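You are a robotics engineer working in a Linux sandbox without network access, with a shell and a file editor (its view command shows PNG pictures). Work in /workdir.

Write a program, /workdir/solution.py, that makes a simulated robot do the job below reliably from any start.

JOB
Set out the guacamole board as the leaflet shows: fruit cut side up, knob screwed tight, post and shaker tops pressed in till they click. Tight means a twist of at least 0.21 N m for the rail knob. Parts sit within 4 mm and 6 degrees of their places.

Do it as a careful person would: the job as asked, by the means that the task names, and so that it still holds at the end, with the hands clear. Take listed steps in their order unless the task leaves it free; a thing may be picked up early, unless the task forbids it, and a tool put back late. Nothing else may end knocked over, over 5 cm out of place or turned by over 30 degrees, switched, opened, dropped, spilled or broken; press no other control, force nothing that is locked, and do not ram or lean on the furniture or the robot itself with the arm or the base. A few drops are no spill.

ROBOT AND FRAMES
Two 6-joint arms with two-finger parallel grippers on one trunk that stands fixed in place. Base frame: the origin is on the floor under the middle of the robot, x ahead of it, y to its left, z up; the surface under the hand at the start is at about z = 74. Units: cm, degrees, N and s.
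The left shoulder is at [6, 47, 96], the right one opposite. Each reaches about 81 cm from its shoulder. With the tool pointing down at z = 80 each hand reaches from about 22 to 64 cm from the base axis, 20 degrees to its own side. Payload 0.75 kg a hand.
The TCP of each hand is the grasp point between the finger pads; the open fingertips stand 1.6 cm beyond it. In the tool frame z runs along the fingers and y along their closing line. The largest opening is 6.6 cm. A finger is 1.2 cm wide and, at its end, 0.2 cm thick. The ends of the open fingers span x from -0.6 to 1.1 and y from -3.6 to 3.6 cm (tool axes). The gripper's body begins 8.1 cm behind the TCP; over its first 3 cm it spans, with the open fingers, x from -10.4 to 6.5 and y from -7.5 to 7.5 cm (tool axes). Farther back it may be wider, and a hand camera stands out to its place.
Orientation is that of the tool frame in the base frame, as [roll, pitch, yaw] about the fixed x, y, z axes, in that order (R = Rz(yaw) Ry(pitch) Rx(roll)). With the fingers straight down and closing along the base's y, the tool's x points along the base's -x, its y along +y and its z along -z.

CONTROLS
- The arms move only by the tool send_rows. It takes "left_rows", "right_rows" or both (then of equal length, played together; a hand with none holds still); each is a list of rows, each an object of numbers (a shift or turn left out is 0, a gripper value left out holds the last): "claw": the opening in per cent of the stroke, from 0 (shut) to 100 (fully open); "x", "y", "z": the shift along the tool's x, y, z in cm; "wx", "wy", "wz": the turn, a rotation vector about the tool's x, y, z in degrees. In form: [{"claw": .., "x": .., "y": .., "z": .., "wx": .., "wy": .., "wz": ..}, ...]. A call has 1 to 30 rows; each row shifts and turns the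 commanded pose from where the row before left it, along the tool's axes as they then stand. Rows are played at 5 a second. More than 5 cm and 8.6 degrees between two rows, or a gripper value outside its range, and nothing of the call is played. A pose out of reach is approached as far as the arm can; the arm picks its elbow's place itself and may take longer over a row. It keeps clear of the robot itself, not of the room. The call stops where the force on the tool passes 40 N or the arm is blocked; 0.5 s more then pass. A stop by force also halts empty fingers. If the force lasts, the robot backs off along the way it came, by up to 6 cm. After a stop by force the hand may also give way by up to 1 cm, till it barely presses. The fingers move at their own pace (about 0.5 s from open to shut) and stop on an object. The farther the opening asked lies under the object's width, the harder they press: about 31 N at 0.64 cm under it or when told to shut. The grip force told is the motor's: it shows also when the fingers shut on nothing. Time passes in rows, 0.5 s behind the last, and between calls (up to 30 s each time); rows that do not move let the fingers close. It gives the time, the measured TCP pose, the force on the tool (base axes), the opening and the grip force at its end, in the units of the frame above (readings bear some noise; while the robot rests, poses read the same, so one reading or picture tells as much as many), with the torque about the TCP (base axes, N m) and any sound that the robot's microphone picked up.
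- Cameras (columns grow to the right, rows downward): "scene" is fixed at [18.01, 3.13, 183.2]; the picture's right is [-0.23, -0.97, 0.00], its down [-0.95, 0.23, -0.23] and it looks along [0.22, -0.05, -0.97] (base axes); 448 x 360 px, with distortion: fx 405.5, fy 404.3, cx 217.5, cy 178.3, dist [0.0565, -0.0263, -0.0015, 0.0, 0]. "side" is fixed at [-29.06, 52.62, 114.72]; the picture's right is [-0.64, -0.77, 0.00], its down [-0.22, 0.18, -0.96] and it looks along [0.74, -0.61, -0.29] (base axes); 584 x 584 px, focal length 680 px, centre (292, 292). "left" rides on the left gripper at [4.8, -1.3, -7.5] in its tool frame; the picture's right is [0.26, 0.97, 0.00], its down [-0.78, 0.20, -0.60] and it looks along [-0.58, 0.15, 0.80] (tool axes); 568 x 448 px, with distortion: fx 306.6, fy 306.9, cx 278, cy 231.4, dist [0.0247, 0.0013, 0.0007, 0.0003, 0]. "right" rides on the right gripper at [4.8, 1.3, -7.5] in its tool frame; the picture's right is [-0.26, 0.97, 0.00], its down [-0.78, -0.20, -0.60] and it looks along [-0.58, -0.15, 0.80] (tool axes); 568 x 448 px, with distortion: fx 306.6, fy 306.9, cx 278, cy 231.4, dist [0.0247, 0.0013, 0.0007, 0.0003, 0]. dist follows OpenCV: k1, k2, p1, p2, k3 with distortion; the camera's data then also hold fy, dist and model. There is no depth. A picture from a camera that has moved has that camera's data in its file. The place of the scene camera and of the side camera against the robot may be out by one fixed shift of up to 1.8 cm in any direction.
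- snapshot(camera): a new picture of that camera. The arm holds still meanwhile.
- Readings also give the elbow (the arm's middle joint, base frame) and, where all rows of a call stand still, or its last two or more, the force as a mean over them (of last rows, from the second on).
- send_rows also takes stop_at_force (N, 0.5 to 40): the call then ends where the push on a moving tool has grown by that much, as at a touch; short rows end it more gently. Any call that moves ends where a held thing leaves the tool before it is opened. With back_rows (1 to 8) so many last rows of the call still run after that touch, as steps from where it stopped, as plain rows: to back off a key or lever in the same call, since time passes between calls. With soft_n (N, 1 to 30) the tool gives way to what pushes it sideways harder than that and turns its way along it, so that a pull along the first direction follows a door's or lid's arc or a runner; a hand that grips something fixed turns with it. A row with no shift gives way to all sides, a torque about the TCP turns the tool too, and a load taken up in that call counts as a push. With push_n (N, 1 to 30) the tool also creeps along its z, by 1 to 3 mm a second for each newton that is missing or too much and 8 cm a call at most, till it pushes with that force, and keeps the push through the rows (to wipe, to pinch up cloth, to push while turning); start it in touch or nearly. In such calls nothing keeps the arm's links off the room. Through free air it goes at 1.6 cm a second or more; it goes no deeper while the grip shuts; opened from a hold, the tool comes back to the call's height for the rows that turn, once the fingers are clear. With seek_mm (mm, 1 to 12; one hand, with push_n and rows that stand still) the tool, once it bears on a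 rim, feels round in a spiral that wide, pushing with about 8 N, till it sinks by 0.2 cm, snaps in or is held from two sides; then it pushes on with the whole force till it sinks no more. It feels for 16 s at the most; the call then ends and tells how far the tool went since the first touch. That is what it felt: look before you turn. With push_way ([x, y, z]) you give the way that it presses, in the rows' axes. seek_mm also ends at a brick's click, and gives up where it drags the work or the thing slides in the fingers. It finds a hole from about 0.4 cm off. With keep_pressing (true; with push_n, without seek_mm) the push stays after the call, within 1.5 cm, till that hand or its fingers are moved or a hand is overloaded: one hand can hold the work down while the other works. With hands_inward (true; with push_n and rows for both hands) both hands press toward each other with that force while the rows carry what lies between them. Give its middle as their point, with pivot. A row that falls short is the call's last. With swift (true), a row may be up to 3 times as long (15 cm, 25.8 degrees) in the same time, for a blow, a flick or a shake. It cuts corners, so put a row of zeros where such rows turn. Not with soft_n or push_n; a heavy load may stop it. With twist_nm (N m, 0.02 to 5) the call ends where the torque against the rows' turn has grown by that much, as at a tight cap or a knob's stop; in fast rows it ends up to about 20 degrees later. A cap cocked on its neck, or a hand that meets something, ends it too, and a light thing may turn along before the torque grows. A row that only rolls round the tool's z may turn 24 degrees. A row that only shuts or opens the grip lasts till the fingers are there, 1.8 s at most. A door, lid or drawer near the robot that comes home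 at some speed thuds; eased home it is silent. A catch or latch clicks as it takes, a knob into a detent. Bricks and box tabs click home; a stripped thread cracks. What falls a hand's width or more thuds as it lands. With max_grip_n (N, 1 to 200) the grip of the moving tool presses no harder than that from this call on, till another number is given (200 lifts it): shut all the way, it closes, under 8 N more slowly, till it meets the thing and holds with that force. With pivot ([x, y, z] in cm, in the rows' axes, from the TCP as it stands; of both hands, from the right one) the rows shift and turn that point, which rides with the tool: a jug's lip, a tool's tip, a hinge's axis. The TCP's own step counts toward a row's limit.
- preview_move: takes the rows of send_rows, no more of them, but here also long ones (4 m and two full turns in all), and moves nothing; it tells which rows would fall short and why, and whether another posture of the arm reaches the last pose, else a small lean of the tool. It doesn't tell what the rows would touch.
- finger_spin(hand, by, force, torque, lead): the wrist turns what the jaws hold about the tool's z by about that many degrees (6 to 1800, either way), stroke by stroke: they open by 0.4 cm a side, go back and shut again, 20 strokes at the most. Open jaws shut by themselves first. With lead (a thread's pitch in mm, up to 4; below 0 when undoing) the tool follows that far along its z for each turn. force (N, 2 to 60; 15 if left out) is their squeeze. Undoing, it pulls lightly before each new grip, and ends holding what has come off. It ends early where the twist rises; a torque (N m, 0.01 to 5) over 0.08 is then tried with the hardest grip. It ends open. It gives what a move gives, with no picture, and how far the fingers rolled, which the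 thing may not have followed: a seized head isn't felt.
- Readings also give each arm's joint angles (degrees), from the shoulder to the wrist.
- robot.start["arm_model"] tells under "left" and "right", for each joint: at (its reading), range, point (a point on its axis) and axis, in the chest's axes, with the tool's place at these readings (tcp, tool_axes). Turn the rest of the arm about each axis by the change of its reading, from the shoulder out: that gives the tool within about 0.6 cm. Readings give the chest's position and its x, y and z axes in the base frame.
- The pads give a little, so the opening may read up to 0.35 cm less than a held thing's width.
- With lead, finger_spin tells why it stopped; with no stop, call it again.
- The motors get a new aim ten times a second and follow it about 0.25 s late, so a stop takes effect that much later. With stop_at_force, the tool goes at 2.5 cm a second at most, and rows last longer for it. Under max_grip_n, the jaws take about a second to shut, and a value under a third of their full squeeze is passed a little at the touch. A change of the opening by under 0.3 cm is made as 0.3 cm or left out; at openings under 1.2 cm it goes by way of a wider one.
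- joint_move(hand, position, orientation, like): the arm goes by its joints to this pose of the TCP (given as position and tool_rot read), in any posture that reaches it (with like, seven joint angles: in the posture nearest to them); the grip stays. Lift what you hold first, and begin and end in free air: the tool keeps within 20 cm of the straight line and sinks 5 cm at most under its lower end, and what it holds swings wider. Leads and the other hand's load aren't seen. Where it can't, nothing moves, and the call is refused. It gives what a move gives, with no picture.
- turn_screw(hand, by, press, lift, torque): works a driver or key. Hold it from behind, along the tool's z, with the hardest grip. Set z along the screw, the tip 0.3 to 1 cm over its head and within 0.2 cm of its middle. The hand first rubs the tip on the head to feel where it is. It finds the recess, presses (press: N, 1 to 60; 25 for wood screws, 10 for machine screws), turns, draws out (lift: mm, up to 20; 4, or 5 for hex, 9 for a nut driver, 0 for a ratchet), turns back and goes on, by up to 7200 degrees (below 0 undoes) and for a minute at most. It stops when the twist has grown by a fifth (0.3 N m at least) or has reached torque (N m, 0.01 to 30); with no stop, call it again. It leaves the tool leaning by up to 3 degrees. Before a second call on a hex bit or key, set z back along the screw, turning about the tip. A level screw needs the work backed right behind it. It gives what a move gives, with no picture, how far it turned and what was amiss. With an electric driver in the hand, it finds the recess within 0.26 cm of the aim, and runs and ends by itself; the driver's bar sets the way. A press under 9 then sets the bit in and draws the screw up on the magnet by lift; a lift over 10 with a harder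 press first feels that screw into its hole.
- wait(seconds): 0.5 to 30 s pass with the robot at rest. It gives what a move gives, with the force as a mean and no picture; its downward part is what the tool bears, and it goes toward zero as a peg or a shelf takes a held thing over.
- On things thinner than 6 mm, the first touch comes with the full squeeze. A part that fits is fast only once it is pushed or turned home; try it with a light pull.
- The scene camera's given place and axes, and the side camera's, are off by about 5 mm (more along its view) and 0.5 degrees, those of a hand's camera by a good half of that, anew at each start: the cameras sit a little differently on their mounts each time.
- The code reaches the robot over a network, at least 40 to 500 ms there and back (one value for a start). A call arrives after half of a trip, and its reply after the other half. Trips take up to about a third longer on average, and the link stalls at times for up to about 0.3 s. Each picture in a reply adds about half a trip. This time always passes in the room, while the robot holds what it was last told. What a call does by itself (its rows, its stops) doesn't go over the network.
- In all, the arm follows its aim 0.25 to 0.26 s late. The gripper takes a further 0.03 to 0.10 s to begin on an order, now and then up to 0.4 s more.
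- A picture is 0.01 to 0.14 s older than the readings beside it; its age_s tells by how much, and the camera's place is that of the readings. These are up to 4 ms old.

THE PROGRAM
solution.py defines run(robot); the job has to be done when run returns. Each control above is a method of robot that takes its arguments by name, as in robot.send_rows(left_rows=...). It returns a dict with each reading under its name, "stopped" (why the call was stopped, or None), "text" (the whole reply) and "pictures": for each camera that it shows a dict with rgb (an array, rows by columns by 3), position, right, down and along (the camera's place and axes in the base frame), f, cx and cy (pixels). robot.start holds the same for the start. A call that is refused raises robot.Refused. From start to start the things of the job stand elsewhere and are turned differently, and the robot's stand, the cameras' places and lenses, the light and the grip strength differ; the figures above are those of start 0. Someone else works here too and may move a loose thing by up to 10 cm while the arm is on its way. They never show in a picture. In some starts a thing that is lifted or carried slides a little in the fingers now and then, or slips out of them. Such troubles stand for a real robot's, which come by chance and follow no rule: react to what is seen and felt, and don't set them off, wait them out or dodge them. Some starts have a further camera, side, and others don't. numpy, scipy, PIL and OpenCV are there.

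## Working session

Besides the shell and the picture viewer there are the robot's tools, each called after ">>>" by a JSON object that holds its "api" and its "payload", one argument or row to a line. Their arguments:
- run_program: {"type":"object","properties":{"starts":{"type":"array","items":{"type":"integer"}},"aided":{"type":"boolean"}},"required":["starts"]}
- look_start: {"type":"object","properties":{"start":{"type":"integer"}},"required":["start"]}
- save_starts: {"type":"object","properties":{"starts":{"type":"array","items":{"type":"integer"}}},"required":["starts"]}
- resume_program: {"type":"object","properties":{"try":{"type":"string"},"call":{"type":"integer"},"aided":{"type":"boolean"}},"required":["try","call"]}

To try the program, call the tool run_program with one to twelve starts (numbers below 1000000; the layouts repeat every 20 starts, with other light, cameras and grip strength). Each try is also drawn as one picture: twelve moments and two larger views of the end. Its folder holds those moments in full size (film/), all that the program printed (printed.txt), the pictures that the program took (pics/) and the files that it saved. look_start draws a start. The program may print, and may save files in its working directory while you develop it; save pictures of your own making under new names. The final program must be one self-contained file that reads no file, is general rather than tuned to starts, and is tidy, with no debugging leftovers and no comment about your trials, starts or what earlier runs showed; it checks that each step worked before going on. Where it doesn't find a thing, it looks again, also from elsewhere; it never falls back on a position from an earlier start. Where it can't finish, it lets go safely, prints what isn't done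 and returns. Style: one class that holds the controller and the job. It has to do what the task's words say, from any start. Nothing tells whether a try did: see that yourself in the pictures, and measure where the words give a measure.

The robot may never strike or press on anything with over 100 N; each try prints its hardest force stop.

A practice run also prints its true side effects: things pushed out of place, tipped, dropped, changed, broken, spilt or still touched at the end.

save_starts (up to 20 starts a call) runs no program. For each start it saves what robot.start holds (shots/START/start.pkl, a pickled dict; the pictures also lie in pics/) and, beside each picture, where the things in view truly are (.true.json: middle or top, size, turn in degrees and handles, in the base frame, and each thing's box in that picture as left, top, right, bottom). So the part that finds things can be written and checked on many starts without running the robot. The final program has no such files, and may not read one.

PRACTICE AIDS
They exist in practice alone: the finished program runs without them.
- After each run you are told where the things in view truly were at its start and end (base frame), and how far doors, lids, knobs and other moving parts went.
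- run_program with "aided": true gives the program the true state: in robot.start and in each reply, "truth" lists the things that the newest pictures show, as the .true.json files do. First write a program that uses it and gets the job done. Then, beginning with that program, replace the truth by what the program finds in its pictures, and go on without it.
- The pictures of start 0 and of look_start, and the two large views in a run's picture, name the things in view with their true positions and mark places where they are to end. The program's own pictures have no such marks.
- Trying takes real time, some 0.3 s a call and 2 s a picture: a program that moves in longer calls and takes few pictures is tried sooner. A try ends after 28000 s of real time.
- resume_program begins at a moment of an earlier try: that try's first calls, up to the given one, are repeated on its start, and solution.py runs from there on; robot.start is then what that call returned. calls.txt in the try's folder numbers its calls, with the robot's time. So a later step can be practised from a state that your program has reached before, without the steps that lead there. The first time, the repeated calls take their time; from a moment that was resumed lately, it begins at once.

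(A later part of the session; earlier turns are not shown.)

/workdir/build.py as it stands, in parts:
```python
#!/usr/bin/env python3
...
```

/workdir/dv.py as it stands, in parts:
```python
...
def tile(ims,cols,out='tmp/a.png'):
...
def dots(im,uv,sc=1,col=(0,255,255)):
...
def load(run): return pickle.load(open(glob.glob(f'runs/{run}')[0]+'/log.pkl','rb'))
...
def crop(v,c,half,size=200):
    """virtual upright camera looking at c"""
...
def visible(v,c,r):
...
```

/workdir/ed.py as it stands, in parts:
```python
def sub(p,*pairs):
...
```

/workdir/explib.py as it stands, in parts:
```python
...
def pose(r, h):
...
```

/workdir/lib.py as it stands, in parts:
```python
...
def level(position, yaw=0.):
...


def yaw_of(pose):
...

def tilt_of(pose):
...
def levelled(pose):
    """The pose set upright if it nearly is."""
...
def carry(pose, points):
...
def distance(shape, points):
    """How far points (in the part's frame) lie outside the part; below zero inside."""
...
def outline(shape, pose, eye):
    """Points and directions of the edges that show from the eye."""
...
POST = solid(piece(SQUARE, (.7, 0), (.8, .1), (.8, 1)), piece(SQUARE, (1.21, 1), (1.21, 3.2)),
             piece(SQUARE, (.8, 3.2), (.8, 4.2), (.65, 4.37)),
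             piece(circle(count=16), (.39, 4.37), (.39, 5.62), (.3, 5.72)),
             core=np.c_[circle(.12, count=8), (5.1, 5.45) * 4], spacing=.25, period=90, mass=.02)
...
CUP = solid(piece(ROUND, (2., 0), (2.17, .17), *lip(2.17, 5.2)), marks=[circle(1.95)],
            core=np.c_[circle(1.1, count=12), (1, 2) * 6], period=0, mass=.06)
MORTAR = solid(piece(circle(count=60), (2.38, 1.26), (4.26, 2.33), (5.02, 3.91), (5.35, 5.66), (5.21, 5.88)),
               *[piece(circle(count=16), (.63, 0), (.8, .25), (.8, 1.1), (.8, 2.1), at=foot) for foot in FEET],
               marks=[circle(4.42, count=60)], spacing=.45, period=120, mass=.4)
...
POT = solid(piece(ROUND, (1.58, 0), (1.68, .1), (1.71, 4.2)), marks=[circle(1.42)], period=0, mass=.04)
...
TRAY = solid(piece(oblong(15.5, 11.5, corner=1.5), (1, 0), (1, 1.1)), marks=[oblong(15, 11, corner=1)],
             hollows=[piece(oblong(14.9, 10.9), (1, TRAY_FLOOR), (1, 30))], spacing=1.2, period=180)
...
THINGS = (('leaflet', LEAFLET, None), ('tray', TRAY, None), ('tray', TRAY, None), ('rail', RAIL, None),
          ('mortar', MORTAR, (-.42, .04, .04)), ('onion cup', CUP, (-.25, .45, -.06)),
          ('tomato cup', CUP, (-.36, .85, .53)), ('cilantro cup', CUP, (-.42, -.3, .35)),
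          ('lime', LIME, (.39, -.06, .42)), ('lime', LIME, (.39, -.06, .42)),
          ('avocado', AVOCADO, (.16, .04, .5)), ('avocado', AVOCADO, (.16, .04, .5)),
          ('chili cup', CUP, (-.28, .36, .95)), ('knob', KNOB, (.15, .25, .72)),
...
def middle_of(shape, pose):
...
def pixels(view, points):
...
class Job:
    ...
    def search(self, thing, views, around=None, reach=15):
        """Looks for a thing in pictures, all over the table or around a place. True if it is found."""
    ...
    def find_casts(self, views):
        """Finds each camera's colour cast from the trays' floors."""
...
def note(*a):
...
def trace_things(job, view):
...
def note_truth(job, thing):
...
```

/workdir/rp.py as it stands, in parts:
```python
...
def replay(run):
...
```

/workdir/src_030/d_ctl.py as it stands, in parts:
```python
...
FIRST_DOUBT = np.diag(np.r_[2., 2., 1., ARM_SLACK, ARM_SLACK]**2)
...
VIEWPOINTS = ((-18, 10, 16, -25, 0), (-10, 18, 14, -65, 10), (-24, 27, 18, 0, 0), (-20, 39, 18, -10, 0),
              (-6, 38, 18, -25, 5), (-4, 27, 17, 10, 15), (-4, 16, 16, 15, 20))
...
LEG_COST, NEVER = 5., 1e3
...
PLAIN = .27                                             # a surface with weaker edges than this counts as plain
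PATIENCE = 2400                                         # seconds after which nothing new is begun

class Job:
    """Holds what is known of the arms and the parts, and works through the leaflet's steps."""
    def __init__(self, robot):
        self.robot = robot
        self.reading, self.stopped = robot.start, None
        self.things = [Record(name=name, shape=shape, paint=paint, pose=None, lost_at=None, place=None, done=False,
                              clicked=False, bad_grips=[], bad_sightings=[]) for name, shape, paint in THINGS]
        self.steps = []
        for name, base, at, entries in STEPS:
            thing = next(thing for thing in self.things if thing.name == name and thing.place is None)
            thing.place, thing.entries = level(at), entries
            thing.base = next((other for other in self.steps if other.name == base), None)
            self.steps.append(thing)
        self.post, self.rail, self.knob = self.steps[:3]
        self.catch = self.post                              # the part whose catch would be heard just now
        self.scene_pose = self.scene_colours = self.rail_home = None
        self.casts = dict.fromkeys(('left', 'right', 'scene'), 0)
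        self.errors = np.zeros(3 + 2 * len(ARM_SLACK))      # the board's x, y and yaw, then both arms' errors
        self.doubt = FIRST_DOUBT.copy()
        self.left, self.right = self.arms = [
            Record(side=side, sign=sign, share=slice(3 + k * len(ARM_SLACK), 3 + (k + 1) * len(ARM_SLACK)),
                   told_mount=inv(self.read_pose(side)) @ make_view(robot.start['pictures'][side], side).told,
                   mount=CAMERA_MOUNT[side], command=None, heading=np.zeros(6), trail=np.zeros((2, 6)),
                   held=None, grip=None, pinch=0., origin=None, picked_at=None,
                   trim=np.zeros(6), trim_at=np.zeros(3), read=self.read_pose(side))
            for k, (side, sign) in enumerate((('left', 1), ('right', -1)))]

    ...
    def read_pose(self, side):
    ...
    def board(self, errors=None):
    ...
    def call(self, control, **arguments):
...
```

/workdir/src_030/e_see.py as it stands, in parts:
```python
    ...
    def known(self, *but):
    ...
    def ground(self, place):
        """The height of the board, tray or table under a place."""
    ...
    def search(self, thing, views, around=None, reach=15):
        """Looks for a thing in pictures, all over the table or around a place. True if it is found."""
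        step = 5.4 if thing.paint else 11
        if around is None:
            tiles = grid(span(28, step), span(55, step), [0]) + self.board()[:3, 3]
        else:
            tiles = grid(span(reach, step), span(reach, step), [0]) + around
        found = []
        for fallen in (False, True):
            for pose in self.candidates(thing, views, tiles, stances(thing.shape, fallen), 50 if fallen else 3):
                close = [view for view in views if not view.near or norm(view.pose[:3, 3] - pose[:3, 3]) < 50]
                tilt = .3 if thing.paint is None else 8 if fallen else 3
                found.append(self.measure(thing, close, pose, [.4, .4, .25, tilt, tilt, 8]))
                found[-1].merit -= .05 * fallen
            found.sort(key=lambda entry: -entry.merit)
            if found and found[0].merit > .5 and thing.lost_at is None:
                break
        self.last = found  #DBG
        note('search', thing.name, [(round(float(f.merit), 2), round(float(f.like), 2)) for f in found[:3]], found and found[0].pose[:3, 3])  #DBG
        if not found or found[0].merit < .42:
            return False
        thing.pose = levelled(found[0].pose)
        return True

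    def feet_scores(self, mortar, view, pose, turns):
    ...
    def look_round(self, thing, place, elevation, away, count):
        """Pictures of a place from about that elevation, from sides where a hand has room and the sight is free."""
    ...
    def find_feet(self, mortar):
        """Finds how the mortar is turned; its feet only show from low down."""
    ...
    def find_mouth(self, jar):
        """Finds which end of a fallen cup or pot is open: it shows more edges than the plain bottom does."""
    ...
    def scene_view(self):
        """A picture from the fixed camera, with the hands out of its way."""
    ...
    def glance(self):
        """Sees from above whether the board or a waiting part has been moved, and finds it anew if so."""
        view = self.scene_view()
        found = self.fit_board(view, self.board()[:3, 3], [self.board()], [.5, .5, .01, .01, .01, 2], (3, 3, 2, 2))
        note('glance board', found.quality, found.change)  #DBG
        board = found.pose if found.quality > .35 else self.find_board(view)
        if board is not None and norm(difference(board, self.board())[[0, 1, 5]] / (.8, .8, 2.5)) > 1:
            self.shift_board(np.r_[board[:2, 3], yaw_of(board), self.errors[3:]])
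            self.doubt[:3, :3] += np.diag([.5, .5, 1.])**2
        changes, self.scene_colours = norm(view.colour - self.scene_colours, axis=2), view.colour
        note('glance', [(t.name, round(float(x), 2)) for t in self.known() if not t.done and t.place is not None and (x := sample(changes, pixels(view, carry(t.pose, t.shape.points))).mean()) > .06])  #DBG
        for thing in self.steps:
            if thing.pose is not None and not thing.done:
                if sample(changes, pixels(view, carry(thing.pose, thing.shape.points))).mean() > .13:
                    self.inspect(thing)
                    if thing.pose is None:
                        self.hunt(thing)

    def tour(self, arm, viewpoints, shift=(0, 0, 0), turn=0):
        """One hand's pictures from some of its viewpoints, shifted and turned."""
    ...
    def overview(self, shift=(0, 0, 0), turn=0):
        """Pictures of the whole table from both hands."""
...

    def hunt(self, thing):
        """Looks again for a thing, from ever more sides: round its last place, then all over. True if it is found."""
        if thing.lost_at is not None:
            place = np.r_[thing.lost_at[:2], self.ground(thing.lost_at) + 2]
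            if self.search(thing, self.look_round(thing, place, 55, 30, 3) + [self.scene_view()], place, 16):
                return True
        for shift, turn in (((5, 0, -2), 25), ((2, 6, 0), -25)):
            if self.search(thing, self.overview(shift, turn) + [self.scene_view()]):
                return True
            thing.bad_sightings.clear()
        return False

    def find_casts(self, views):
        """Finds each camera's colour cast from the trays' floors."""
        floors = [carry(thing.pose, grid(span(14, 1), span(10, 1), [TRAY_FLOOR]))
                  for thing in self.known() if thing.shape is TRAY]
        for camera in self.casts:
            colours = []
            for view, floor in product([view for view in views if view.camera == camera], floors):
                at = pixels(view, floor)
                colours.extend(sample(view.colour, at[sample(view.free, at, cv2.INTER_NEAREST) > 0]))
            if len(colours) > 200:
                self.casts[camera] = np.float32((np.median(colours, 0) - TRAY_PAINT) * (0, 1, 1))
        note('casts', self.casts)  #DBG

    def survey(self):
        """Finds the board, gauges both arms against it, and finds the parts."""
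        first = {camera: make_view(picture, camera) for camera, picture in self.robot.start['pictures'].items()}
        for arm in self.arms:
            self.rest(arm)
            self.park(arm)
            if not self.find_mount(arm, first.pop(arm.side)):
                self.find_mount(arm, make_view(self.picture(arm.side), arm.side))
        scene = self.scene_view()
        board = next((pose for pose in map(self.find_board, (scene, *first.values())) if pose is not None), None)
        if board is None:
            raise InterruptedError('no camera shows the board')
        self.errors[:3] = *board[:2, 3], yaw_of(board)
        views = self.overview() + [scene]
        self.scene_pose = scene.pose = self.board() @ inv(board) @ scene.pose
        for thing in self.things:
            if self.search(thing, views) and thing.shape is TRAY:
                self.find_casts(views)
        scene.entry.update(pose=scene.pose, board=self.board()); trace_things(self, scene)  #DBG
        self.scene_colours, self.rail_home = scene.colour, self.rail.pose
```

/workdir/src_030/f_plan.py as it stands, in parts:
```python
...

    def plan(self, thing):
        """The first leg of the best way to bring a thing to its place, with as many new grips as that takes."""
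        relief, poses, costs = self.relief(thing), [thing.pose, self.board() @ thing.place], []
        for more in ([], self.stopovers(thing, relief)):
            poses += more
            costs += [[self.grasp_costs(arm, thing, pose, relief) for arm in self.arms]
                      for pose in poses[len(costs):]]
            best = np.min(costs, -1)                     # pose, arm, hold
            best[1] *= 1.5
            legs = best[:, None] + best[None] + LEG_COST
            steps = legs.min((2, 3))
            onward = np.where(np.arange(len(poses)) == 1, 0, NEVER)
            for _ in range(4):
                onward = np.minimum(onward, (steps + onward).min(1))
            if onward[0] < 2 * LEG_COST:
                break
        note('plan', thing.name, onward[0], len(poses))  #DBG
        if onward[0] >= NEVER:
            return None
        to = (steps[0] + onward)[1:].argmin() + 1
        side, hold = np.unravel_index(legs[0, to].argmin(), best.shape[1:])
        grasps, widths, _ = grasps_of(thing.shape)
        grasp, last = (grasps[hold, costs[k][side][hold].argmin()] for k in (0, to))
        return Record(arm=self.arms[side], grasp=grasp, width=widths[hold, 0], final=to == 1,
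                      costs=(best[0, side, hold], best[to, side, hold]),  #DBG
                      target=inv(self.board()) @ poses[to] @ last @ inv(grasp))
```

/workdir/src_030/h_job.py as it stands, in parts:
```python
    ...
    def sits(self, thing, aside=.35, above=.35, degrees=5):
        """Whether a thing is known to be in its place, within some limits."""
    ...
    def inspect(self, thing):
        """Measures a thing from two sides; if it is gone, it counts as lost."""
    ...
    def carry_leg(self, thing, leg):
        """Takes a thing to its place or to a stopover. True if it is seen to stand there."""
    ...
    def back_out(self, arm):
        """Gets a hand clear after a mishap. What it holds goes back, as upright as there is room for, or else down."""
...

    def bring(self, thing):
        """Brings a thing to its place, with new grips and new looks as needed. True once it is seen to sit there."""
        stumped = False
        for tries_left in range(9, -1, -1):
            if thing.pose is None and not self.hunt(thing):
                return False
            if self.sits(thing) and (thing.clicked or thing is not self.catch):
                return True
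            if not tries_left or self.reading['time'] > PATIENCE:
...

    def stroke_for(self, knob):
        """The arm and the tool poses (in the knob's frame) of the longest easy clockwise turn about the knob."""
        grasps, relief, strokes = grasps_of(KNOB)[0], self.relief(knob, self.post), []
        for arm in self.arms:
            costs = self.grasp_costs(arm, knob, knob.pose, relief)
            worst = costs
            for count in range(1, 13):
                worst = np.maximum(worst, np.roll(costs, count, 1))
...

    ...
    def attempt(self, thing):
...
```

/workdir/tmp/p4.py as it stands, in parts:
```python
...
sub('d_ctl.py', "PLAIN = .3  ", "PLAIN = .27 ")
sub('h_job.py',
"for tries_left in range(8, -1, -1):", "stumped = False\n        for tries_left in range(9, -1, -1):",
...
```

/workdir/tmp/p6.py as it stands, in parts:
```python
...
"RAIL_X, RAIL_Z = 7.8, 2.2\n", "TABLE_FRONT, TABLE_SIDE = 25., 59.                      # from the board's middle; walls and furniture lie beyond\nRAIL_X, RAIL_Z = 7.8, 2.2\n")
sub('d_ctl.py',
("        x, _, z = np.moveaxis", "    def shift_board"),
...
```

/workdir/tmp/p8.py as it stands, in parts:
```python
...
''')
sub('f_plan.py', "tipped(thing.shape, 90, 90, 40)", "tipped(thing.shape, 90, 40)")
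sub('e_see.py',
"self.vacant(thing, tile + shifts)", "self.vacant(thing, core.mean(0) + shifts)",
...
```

```bash
cd /workdir && ./build.py lib && ls runs | grep -E 'start(19|39|119|139|219|339|419)$'; cat > cal/q1.py <<'E'
from rp import *
import os
def state(run):
    f=f'tmp/state_{run}.pkl'
    j,V=replay(run)
    for t in j.things[:3]:
        if j.search(t,V) and t.shape is TRAY: j.find_casts(V)
    return j,V
lib.note=lambda *a:0
ims=[]
for run in sys.argv[1:]:
    j,V=state(run); L=j.things[0]; p=j.post
    print(run,'leaflet',L.pose[:3,3],yaw_of(L.pose),tilt_of(L.pose),j.casts)
    c=np.array([69.3,18.6,76.2])
    for lim in ('on','off'):
        if lim=='off': keep=L.pose; L.pose=None
        j.search(p,V,np.r_[c[:2],74],6); p.pose=None
        for f in j.last[:4]:
            core=carry(f.pose,POST.core.mean(0))
            print(lim,'merit %.2f like %.2f q %.2f'%(f.merit,f.like,f.quality),middle_of(POST,f.pose),'tilt %.0f'%tilt_of(f.pose),f.pose[:3,2],'core in leaflet',carry(inv(keep if lim=='off' else L.pose),core))
    f=j.last[0]
    W=sorted([v for v in V if visible(v,c,1.5)],key=lambda v:norm(v.pose[:3,3]-c))[:5]
    for v in W:
        im,cv=crop(v,c,5,260); dots(im,pixels(cv,outline(POST,f.pose,v.pose[:3,3])[0])); ims.append(im)
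    ims+= [ims[0]*0]*(5-len(W))
tile(ims,5)
E
./py cal/q1.py 030_start419 023_start219 029_start339 2>&1 | grep -v '^\['
```

```text
012_start19
020_start119
023_start219
029_start339
030_start419
030_start419 leaflet [70.51 -0.55 74.43] -1.959825409658173 30.512065937453443 {'left': array([0.  , 0.04, 0.03], dtype=float32), 'right': array([ 0.  , -0.03, -0.03], dtype=float32), 'scene': array([0.  , 0.02, 0.02], dtype=float32)}
on merit 0.45 like 0.35 q 0.59 [69.44 18.78 76.14] tilt 73 [ 0.96 -0.    0.29] core in leaflet [-0.73 19.35  2.37]
on merit 0.39 like 0.30 q 0.59 [69.44 18.78 76.14] tilt 73 [ 0.96 -0.    0.3 ] core in leaflet [-0.73 19.35  2.38]
on merit 0.32 like 0.33 q 0.46 [69.61 18.78 75.97] tilt 71 [ 0.95 -0.02  0.32] core in leaflet [-0.55 19.33  2.35]
on merit 0.18 like 0.27 q 0.38 [73.84 17.2  76.28] tilt 75 [-0.78  0.57  0.25] core in leaflet [-0.57 19.17  2.52]
off merit 0.45 like 0.35 q 0.59 [69.44 18.78 76.14] tilt 73 [ 0.96 -0.    0.29] core in leaflet [-0.73 19.35  2.37]
off merit 0.39 like 0.30 q 0.59 [69.44 18.78 76.14] tilt 73 [ 0.96 -0.    0.3 ] core in leaflet [-0.73 19.35  2.38]
off merit 0.32 like 0.33 q 0.46 [69.61 18.78 75.97] tilt 71 [ 0.95 -0.02  0.32] core in leaflet [-0.55 19.33  2.35]
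off merit 0.17 like 0.28 q 0.33 [71.73 16.5  75.97] tilt 72 [0.12 0.95 0.3 ] core in leaflet [-0.43 19.38  2.37]
023_start219 leaflet [70.54 -0.07 74.39] -2.057271012618423 30.361395166800726 {'left': array([ 0., -0., -0.], dtype=float32), 'right': array([0.  , 0.01, 0.  ], dtype=float32), 'scene': array([0.  , 0.08, 0.05], dtype=float32)}
on merit 0.54 like 0.41 q 0.60 [69.32 19.17 76.09] tilt 73 [ 0.96 -0.    0.29] core in leaflet [-0.88 19.26  2.35]
on merit 0.41 like 0.41 q 0.49 [74.   18.61 75.81] tilt 66 [-0.89  0.2   0.4 ] core in leaflet [-0.69 19.2   2.44]
on merit 0.38 like 0.43 q 0.46 [74.04 19.2  75.84] tilt 67 [-0.92 -0.02  0.39] core in leaflet [-0.72 19.24  2.44]
on merit 0.19 like 0.35 q 0.29 [69.78 17.71 76.14] tilt 73 [0.78 0.56 0.29] core in leaflet [-0.87 19.14  2.41]
off merit 0.54 like 0.41 q 0.60 [69.32 19.17 76.09] tilt 73 [ 0.96 -0.    0.29] core in leaflet [-0.88 19.26  2.35]
off merit 0.29 like 0.44 q 0.35 [74.06 18.77 76.27] tilt 75 [-0.95  0.14  0.26] core in leaflet [-0.83 19.21  2.51]
off merit 0.27 like 0.44 q 0.33 [73.98 18.91 76.13] tilt 70 [-0.94  0.09  0.34] core in leaflet [-0.89 19.2   2.52]
off merit 0.20 like 0.30 q 0.28 [76.29 22.6  76.53] tilt 7 [-0.08 -0.09  0.99] core in leaflet [ 1.78 22.61  6.4 ]
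029_start339 leaflet [70.72 -0.34 74.4 ] -2.262548876042782 30.462681187148426 {'left': array([ 0.  , -0.01, -0.01], dtype=float32), 'right': array([ 0.  ,  0.01, -0.03], dtype=float32), 'scene': array([ 0.  , -0.  , -0.02], dtype=float32)}
on merit 0.55 like 0.47 q 0.61 [69.59 18.91 76.11] tilt 73 [ 0.96 -0.    0.29] core in leaflet [-0.88 19.26  2.39]
on merit 0.23 like 0.45 q 0.29 [70.1  17.47 76.14] tilt 74 [0.79 0.55 0.27] core in leaflet [-0.78 19.16  2.43]
on merit 0.19 like 0.31 q 0.32 [77.39 19.61 76.21] tilt 87 [-0.08  1.    0.06] core in leaflet [ 3.81 22.58  4.63]
on merit 0.19 like 0.33 q 0.23 [76.05 22.23 76.7 ] tilt 4 [-0.02  0.06  1.  ] core in leaflet [ 1.36 22.87  6.39]
off merit 0.55 like 0.47 q 0.61 [69.59 18.91 76.11] tilt 73 [ 0.96 -0.    0.29] core in leaflet [-0.88 19.26  2.39]
off merit 0.23 like 0.45 q 0.29 [70.1  17.47 76.14] tilt 74 [0.79 0.55 0.27] core in leaflet [-0.78 19.16  2.43]
off merit 0.20 like 0.33 q 0.26 [75.84 22.25 76.71] tilt 4 [0.02 0.07 1.  ] core in leaflet [ 1.25 22.91  6.34]
off merit 0.20 like 0.31 q 0.26 [77.22 22.33 76.85] tilt 1 [0.02 0.   1.  ] core in leaflet [ 2.38 22.88  7.16]
```

View /workdir/tmp/a.png

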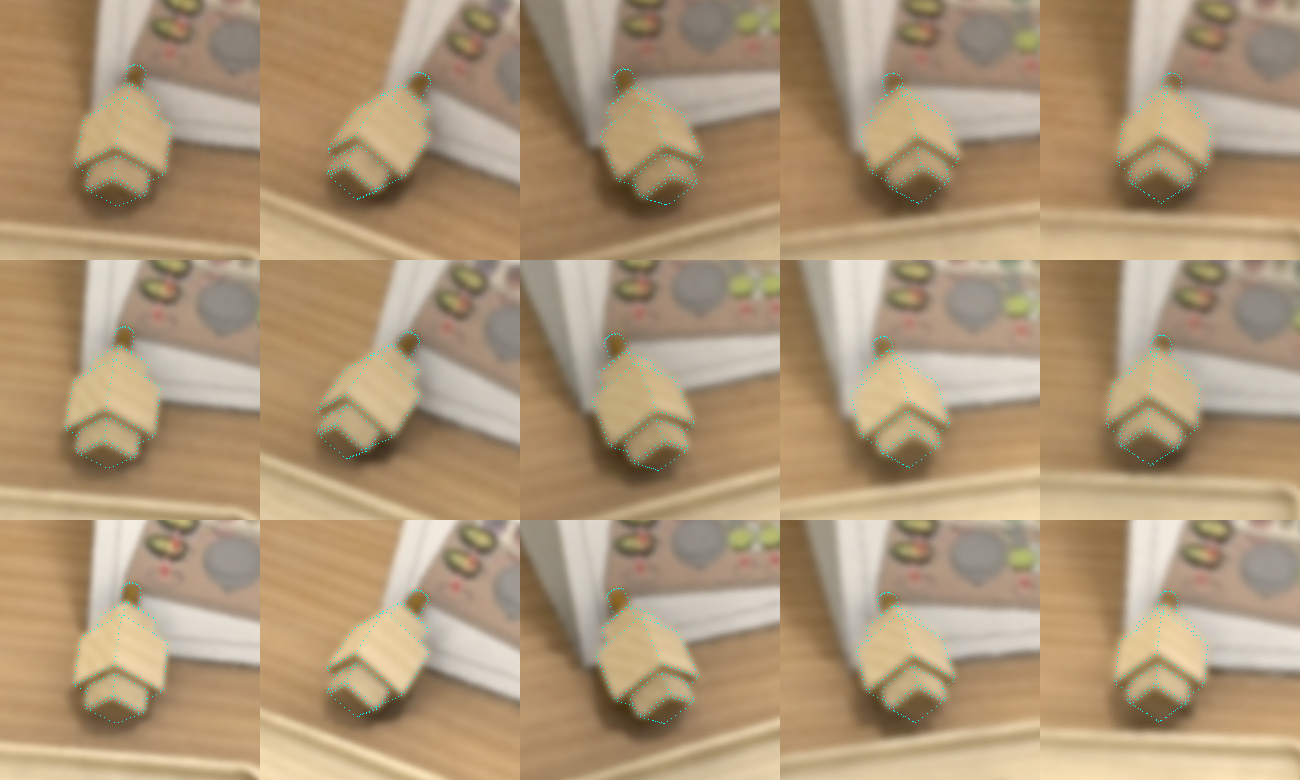

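```bash
cd /workdir && cat build.py | head -50; cat > /tmp/e1.py <<'E'
from ed import sub
sub('e_see.py',
'''        if not found or found[0].merit < .42:
            return False
        thing.pose = levelled(found[0].pose)
        return True
''','''        thing.hint = None
        if found and found[0].merit > .42:
            thing.pose = levelled(found[0].pose)
        elif found and found[0].merit > .22:
            thing.hint = carry(found[0].pose, thing.shape.core.mean(0))
        return thing.pose is not None
''',
'''        """Looks for a thing in pictures, all over the table or around a place. True if it is found."""
''','''        """Looks for a thing in pictures, all over or around a place. True if found; a doubtful match leaves a hint."""
''',
('''    def hunt(self, thing):''','''    def find_casts('''),
'''    def follow_hint(self, thing):
        """Takes a close look at the doubtful match that the last search has left. True if that finds the thing."""
        place = thing.hint
        if place is not None and not self.search(thing, self.look_round(thing, place, 50, 21, 3), place, 4):
            thing.bad_sightings.append(place)
        return thing.pose is not None

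    def hunt(self, thing):
        """Looks again for a thing, from ever more sides: round its last place, then all over. True if it is found."""
        if thing.lost_at is not None:
            place = np.r_[thing.lost_at[:2], self.ground(thing.lost_at) + 2]
            self.search(thing, self.look_round(thing, place, 55, 30, 3) + [self.scene_view()], place, 16)
        for shift, turn in (((5, 0, -2), 25), ((2, 6, 0), -25)):
            if not self.follow_hint(thing):
                self.search(thing, self.overview(shift, turn) + [self.scene_view()])
                del thing.bad_sightings[:None if thing.pose is None else 0]
        return self.follow_hint(thing)

''')
E
cat ed.py
```

```text
#!/usr/bin/env python3
import sys,glob
src=''.join(open(f).read() for f in sorted(glob.glob('/workdir/src/?_*.py')))
dev=src+open('/workdir/src/dev.py').read()
open('/workdir/lib.py','w').write(dev)
if 'final' in sys.argv:
    out=''.join(l for l in src.splitlines(True) if not l.rstrip().endswith('#DBG'))
else:
    out=dev+''.join('\n\n'+open(f).read() for f in sys.argv[1:] if f!='lib')
compile(out,'solution.py','exec')
if 'lib' not in sys.argv: open('/workdir/solution.py','w').write(out)
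import dis,builtins,re
def _names(c):
    for i in dis.get_instructions(c):
        if i.opname in('LOAD_GLOBAL',): yield i.argval
    for k in c.co_consts:
        if hasattr(k,'co_code'): yield from _names(k)
G={'__name__':'x'}; c=compile(out,'solution.py','exec'); exec(c,G)
bad={n for n in _names(c) if n not in G and not hasattr(builtins,n)}
assigned={a for l in out.splitlines() if ' = ' in l for a in re.findall(r'self\.(\w+)',l.rsplit(' = ',1)[0])}
bad|={a for a in re.findall(r'self\.(\w+)',out) if a not in assigned and not hasattr(G['Job'],a)}
if bad: print('UNDEFINED',bad); sys.exit(1)
def sub(p,*pairs):
    p='/workdir/src/'+p; s=open(p).read()
    for a,b in zip(pairs[::2],pairs[1::2]):
        if isinstance(a,tuple):
            i=s.index(a[0]); j=s.index(a[1],i+1) if a[1] else len(s); s=s[:i]+b+s[j:]
        else:
            assert s.count(a)==1,(p,a,s.count(a)); s=s.replace(a,b)
    open(p,'w').write(s)
```

>>> {"api": "save_starts", "payload": {
  "starts": [411,419]
}}

```text
shots/411: start.pkl, pics/000_scene.true.json, pics/000_right.true.json, pics/000_left.true.json, pics/000_side.true.json
shots/419: start.pkl, pics/000_scene.true.json, pics/000_right.true.json, pics/000_left.true.json, pics/000_side.true.json
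```

```bash
cd /workdir && cat > /tmp/e1.py <<'E'
import sys; sys.path.insert(0,'/workdir')
from ed import sub
sub('e_see.py',
'''        if not found or found[0].merit < .42:
            return False
        thing.pose = levelled(found[0].pose)
        return True
''','''        merit = found[0].merit if found else 0
        thing.pose = levelled(found[0].pose) if merit > SURE else None
        thing.hint = carry(found[0].pose, thing.shape.core.mean(0)) if SURE / 2 < merit <= SURE else None
        return merit > SURE
''',
'''        """Looks for a thing in pictures, all over the table or around a place. True if it is found."""
''','''        """Looks for a thing in pictures, all over or around a place. True if found; a poor match leaves a hint."""
''',
('''    def hunt(self, thing):''','''    def find_casts('''),
'''    def follow_hint(self, thing):
        """Takes a close look at the doubtful match that the last search has left. True if that finds the thing."""
        place = thing.hint
        if place is not None and not self.search(thing, self.look_round(thing, place, 50, 21, 3), place, 4):
            thing.bad_sightings.append(place)
        return thing.pose is not None

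    def hunt(self, thing):
        """Looks again for a thing, from ever more sides: round its last place, then all over. True if it is found."""
        if thing.lost_at is not None:
            place = np.r_[thing.lost_at[:2], self.ground(thing.lost_at) + 2]
            if self.search(thing, self.look_round(thing, place, 55, 30, 3) + [self.scene_view()], place, 16):
                return True
        for shift, turn in (((5, 0, -2), 25), ((2, 6, 0), -25)):
            if self.follow_hint(thing) or self.search(thing, self.overview(shift, turn) + [self.scene_view()]):
                return True
            thing.bad_sightings.clear()
        return self.follow_hint(thing)

''')
sub('d_ctl.py',
'''clicked=False, bad_grips=[], bad_sightings=[]) for name, shape, paint in THINGS]''',
'''clicked=False, hint=None, bad_grips=[], bad_sightings=[])
                       for name, shape, paint in THINGS]''',
'''PATIENCE = 2400 ''','''SURE = .42                                              # the merit of a match from which a thing counts as found
PATIENCE = 2400 ''')
sub('f_plan.py',
'''    def plan(self, thing):
        """The first leg of the best way to bring a thing to its place, with as many new grips as that takes."""
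''','''    def plan(self, thing, aside=False):
        """The first leg of the best way to bring a thing to its place (or aside), with as many grips as that takes."""
''',
'''            best[1] *= 1.5
''','''            best[1] = NEVER if aside else 1.5 * best[1]
''',
'''            onward = np.where(np.arange(len(poses)) == 1, 0, NEVER)
''','''            onward = np.r_[NEVER, 0, [0 if aside else NEVER] * len(more)]
''')
sub('h_job.py',
('''    def bring(self, thing):''','''    def stroke_for('''),
'''    def try_leg(self, thing, leg):
        """Carries a thing as planned; after a mishap the hand gets clear, and the thing is measured anew."""
        note('LEG', thing.name, leg.arm.side, leg.final, 'lean', np.degrees(np.arcsin(-leg.grasp[2, 0])), np.array(leg.costs))  #DBG
        planned = thing.pose @ leg.grasp
        try:
            if self.carry_leg(thing, leg):
                return
        except InterruptedError as trouble:
            print(f'Trying again: {trouble}.')
            note('TROUBLE', trouble)  #DBG
            carried = leg.arm.held
            thing.bad_grips.append(self.board() @ leg.target @ leg.grasp if carried else planned)
            self.back_out(leg.arm)
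            if carried:
                self.doubt += .005 * FIRST_DOUBT
                self.tour(leg.arm, VIEWPOINTS[:2])
        self.inspect(thing)

    def make_room(self, thing):
        """Sets aside a waiting part that stands too close to a thing for the fingers. True if there is one."""
        gaps = {other: distance(other.shape, carry(inv(other.pose) @ thing.pose, thing.shape.points)).min()
                for other in self.known(thing) if other in self.steps and not self.sits(other, 1, 1, 15)}
        note('ROOM', {t.name: round(float(g), 1) for t, g in gaps.items() if g < 5})  #DBG
        for other in sorted(gaps, key=gaps.get):
            leg = gaps[other] < 3 and self.plan(other, aside=True)
            if leg:
                self.try_leg(other, leg)
                return True
        return False

    def bring(self, thing):
        """Brings a thing to its place, with new grips and new looks as needed. True once it is seen to sit there."""
        stumped = False
        for tries_left in range(11, -1, -1):
            if thing.pose is None and not self.hunt(thing):
                return False
            if self.sits(thing) and (thing.clicked or thing is not self.catch):
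                return True
            if not tries_left or self.reading['time'] > PATIENCE:
                return False
            if thing.shape is MORTAR:
                self.find_feet(thing)
            elif thing.shape in (CUP, POT) and tilt_of(thing.pose) > 45:
                self.find_mouth(thing)
            if thing.pose is None:
                continue
            note_truth(self, thing); note('   believed', (inv(self.board()) @ thing.pose)[:3, 3], yaw_of(inv(self.board()) @ thing.pose), tilt_of(thing.pose))  #DBG
            leg = self.plan(thing)
            if leg:
                self.try_leg(thing, leg)
            elif stumped and not self.make_room(thing):
                return False
            else:
                self.inspect(thing)
                stumped = thing.pose is not None
        return False

''')
E
python /tmp/e1.py; cat > exp411.py <<'E'
def _main(robot):
    if robot.start['time'] < 1:
        job = Job(robot); job.survey(); job.attempt(job.post); job.attempt(job.rail); return
    now = robot.start; robot.start = _pk.load(open('/workdir/shots/411/start.pkl', 'rb')); job = Job(robot); job.reading = now
    for a in job.arms: a.read = job.read_pose(a.side)
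    robot.send_rows(left_rows=[{'claw': 100}], right_rows=[{'claw': 100}]); job.call('wait', seconds=.5)
    job.things = [t for t in job.things if t not in (job.post, job.rail)]
    job.survey()
    job.things += [job.rail, job.post]
    for t in (job.post, job.rail): t.pose = job.board() @ t.place; t.done = True
    job.post.clicked = True
    job.rail_home = level((RH[0], RH[1], 74.5), RH[2])
    for t in job.steps[2:7]:
        job.attempt(t)
E
python - <<'E'
import json
d=json.load(open('/workdir/shots/411/pics/000_scene.true.json'))
for t in (d['things'] if isinstance(d,dict) else d): print(t['name'],t['centre'],t['yaw'])
E
sed -n '95,135p' runs/030_start411/calls.txt | tr '\n' ';'; python -c "
import json
for n in ('117_scene','119_right','121_right','130_left','133_left'): print(n,{k:v for k,v in json.load(open('/workdir/runs/030_start411/pics/'+n+'.json')).items() if k in('time','position','age_s')})"
```

```text
guacamole board [49.8, -9.6, 75.2] -92.0
cup rail [31.5, -13.4, 74.6] -85.0
onion cup [55.1, -38.3, 77.1] -170.0
tomato cup [45.9, 16.7, 77.1] -94.0
cilantro cup [36.4, 17.5, 77.1] 179.0
chili cup [65.4, -35.3, 76.6] -119.0
stone mortar [51.7, 35.2, 77.1] -27.0
stone pestle [47.2, -47.2, 78.0] -90.0
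halved avocado [39.8, 27.1, 75.9] 86.0
halved lime [54.1, -45.6, 75.8] 91.0
halved avocado [32.4, 27.6, 75.9] 86.0
halved lime [31.7, -40.7, 75.8] -86.0
salt pot [41.7, -35.4, 76.6] -61.0
pepper pot [48.6, -38.0, 76.6] 100.0
rail post [62.2, 19.3, 76.9] -37.0
rail knob [31.1, 17.8, 76.3] -94.0
95 165.3 s snapshot;96 169.2 s send_rows;97 169.4 s snapshot;98 173.1 s send_rows;99 173.2 s snapshot;100 175.0 s send_rows;101 175.2 s snapshot;102 176.3 s send_rows;103 177.4 s send_rows;104 180.1 s send_rows;105 181.0 s joint_move;106 182.3 s send_rows;107 185.9 s send_rows;108 187.6 s send_rows;109 187.8 s snapshot;110 191.6 s send_rows;111 191.8 s snapshot;112 198.6 s send_rows;113 200.1 s send_rows;114 200.3 s snapshot;115 204.5 s send_rows;116 204.7 s snapshot;117 212.4 s send_rows;118 212.6 s snapshot;119 216.1 s send_rows;120 216.2 s snapshot;121 224.6 s send_rows;122 224.8 s snapshot;123 227.1 s send_rows;124 227.2 s snapshot;125 230.9 s send_rows;126 231.1 s snapshot;127 234.0 s send_rows;128 234.2 s snapshot;129 237.8 s send_rows;130 237.9 s snapshot;131 242.3 s send_rows;132 242.5 s snapshot;133 244.4 s send_rows;134 244.6 s snapshot;135 245.8 s send_rows;117_scene {'position': [50.01, -3.22, 185.38], 'age_s': 0.106}
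119_right {'position': [24.96, 11.23, 86.66], 'age_s': 0.096}
121_right {'position': [24.96, 11.44, 81.82], 'age_s': 0.113}
130_left {'position': [19.56, 19.7, 101.25], 'age_s': 0.114}
133_left {'position': [36.95, -2.45, 101.56], 'age_s': 0.083}
```

```bash
cd /workdir && echo "RH = (31.5, -13.4, 5)" >> exp411.py && ./build.py exp411.py
```

```text
(no output)
```

>>> {"api": "resume_program", "payload": {
  "try": "030_start411",
  "call": 106,
  "aided": true
}}

```text
start 411: the program ran to its end; ended at 738 s after 297 calls; force stops 0; side effects: none; picture: runs/032_start411/film.png
truly, at the start (base frame, cm): guacamole board middle [49.8, -9.6, 75.2], turned -92.0 degrees; cup rail middle [31.5, -13.4, 74.6], turned -85.0 degrees; onion cup middle [55.1, -38.3, 77.1], turned -170.0 degrees; tomato cup middle [45.9, 16.7, 77.1], turned -94.0 degrees; cilantro cup middle [36.4, 17.5, 77.1], turned 179.0 degrees; chili cup middle [65.4, -35.3, 76.6], turned -119.0 degrees; stone mortar middle [51.7, 35.2, 77.1], turned -27.0 degrees; stone pestle middle [47.2, -47.2, 78.0], turned -90.0 degrees; halved avocado middle [39.8, 27.1, 75.9], turned 86.0 degrees; halved lime middle [54.1, -45.6, 75.8], turned 91.0 degrees; halved avocado middle [32.4, 27.6, 75.9], turned 86.0 degrees; halved lime middle [31.7, -40.7, 75.8], turned -86.0 degrees; salt pot middle [41.7, -35.4, 76.6], turned -61.0 degrees; pepper pot middle [48.6, -38.0, 76.6], turned 100.0 degrees; rail post middle [62.2, 19.3, 76.9], turned -37.0 degrees; rail knob middle [31.1, 17.8, 76.3], turned -94.0 degrees
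truly, at the end (base frame, cm): guacamole board middle [49.6, -9.7, 75.2], turned -92.0 degrees; cup rail middle [57.4, -10.1, 79.3], turned -91.0 degrees; onion cup middle [57.7, 0.8, 78.9], turned -82.0 degrees; tomato cup middle [57.5, -5.4, 78.9], turned 161.0 degrees; cilantro cup middle [57.3, -14.8, 78.9], turned 167.0 degrees; chili cup middle [57.2, -21.0, 78.9], turned -79.0 degrees; stone mortar middle [51.7, 35.2, 77.1], turned -27.0 degrees; stone pestle middle [47.2, -47.2, 78.0], turned -90.0 degrees; halved avocado middle [39.8, 27.1, 75.9], turned 86.0 degrees; halved lime middle [54.1, -45.6, 75.8], turned 90.0 degrees; halved avocado middle [32.4, 27.6, 75.9], turned 86.0 degrees; halved lime middle [31.7, -40.7, 75.8], turned -86.0 degrees; salt pot middle [41.7, -35.4, 76.6], turned -61.0 degrees; pepper pot middle [48.6, -38.0, 76.6], turned 100.0 degrees; rail post middle [57.5, -10.0, 78.4], turned -92.0 degrees; rail knob middle [57.5, -10.1, 81.7], turned -142.0 degrees
```

```bash
cd /workdir; grep -E 'search (knob|cil)|plan|ROOM|LEG|TROUBLE|DONE|SET|believed|WAIT|real|EXTRA' runs/032_start411/out.txt | cut -c1-190
```

```text
[35 226s] search cilantro cup [(0.66, 0.63), (0.09, 0.07), (0.08, 0.13)] [36.01 17.71 74.46]
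[35 226s] search knob [(0.51, 0.44), (0.4, 0.48), (0.35, 0.47)] [31.84 17.13 76.08]
[38 261s]    believed [-18.32  26.11  -0.27] -57.78 91.09
[38 261s] plan knob 1000.00 105
[42 271s]    believed [-18.28  26.15  -0.22] -57.82 91.10
[42 271s] plan knob 1000.00 104
[42 271s] ROOM {'cilantro cup': 0.2}
[42 271s] plan cilantro cup 5.15 13
[42 271s] LEG cilantro cup left False lean 5.00 [0.03 0.12]
[55 295s]   SET cilantro cup False True [ 0.16  0.04  0.09  0.    0.   -1.47]
[59 302s]    believed [-18.21  26.18  -0.21] -58.29 91.13
[59 302s] plan knob 9.49 2
[59 302s] LEG knob left True lean 60.00 [0.6  3.89]
[72 327s]    EXTRA send_rows {'the left tool went since the first touch': [0.05, -0.18, -0.55], 'heard': 'pop', 'stopped in row 2 (left hand)': 'it sank and bears again, or is held from two 
[75 330s]    EXTRA send_rows {'heard': 'snap'} ([0.07, 0.03, -0.02], [1.3, -0.9, 0.1])
[77 332s]   SET knob True True [ 0.01  0.02 -0.06  0.75  0.68 -0.22]
[84 350s]    EXTRA send_rows {'heard': 'pop'} ([-0.06, -0.04, 0.07], [-1.5, -2.9, 3.0])
[85 351s]    EXTRA send_rows {'heard': 'snap'} ([-0.05, 0.0, 0.02], [-3.3, -4.3, 0.2])
[88 357s]    EXTRA send_rows {'heard': 'pop'} ([-0.05, 0.12, -0.07], [1.1, 0.1, 3.1])
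[90 362s]    EXTRA send_rows {'heard': 'snap'} ([0.04, 0.02, 0.03], [-2.4, -2.4, 1.0])
[94 372s]    EXTRA send_rows {'heard': 'pop'} ([-0.01, -0.02, 0.07], [-2.4, -2.9, 2.0])
[179 562s]    EXTRA send_rows {'stopped in row 13 (right hand)': 'the torque grew by the amount asked; the commanded pose is now the measured one'} ([-0.17, 0.08, -0.12], [0.6, 1.5, 3.0])
[185 572s]    EXTRA send_rows {'stopped in row 8 (right hand)': 'the torque grew by the amount asked; the commanded pose is now the measured one'} ([0.14, -0.1, 0.0], [-1.2, -0.2, -0.3])
[187 575s]    EXTRA send_rows {'heard': 'snap'} ([0.1, -0.01, 0.14], [7.0, 3.9, 16.5])
[193 583s]    EXTRA send_rows {'heard': 'pop', 'stopped in row 9 (right hand)': 'the torque grew by the amount asked; the commanded pose is now the measured one'} ([0.02, -0.15, -0.01], [-1.
[195 586s]    EXTRA send_rows {'heard': 'snap'} ([0.03, -0.05, 0.01], [8.3, 3.2, 17.5])
[196 587s]    EXTRA joint_move {'heard': 'pop'}
[197 589s]    EXTRA send_rows {'heard': 'snap'} ([0.21, -0.09, 0.04], [7.1, 5.6, 20.5])
[202 595s] DONE knob True
[209 606s]    believed [  6.28 -28.44  -1.81] -4.32 0.00
[209 606s] plan onion cup 7.79 2
[209 606s] LEG onion cup right True lean 35.00 [1.09 1.71]
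[221 629s]    EXTRA send_rows {'heard': 'pop'} ([0.0, 0.03, -0.03], [-0.7, -1.4, 0.2])
[228 636s]   SET onion cup True True [ 0.21 -0.07  0.11  0.   -0.   -0.75]
[228 636s] DONE onion cup True
[231 642s]    believed [-4.84 26.28 -1.73] 10.11 0.00
[231 642s] plan tomato cup 12.50 11
[231 642s] LEG tomato cup left True lean 45.00 [2.58 4.92]
[250 670s]   SET tomato cup True True [-0.15  0.11 -0.    0.    0.   -1.08]
[250 670s] DONE tomato cup True
[253 676s]    believed [-18.63   5.5   -2.22] -20.96 0.00
[253 676s] plan cilantro cup 5.53 2
[253 676s] LEG cilantro cup right True lean 15.00 [0.15 0.38]
[272 702s]   SET cilantro cup True True [ 0.04 -0.07  0.12 -0.    0.    0.86]
[272 702s] DONE cilantro cup True
[275 707s]    believed [ 16.68 -25.15  -2.59] 1.73 0.00
[275 707s] plan chili cup 5.46 2
[275 707s] LEG chili cup right True lean 10.00 [0.27 0.19]
[297 738s]   SET chili cup True True [ 0.19 -0.14  0.09  0.   -0.   -0.87]
[297 738s] DONE chili cup True
[297 738s] real 1315.02 cpu 75.33 MB 283
```

```bash
cd /workdir && python - <<'E'
from ed import sub
sub('e_see.py',
'''        scene.entry.update(pose=scene.pose, board=self.board()); trace_things(self, scene)  #DBG
''','''        for thing in self.steps:
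            self.follow_hint(thing)
        scene.entry.update(pose=scene.pose, board=self.board()); trace_things(self, scene)  #DBG
''')
E
./build.py final && awk 'length>120' solution.py; grep -nE 'DBG|note\(|trace_|checkpoint' solution.py; wc -l solution.py; rm -rf src_033; cp -r src src_033
```

```text
1783 solution.py
```

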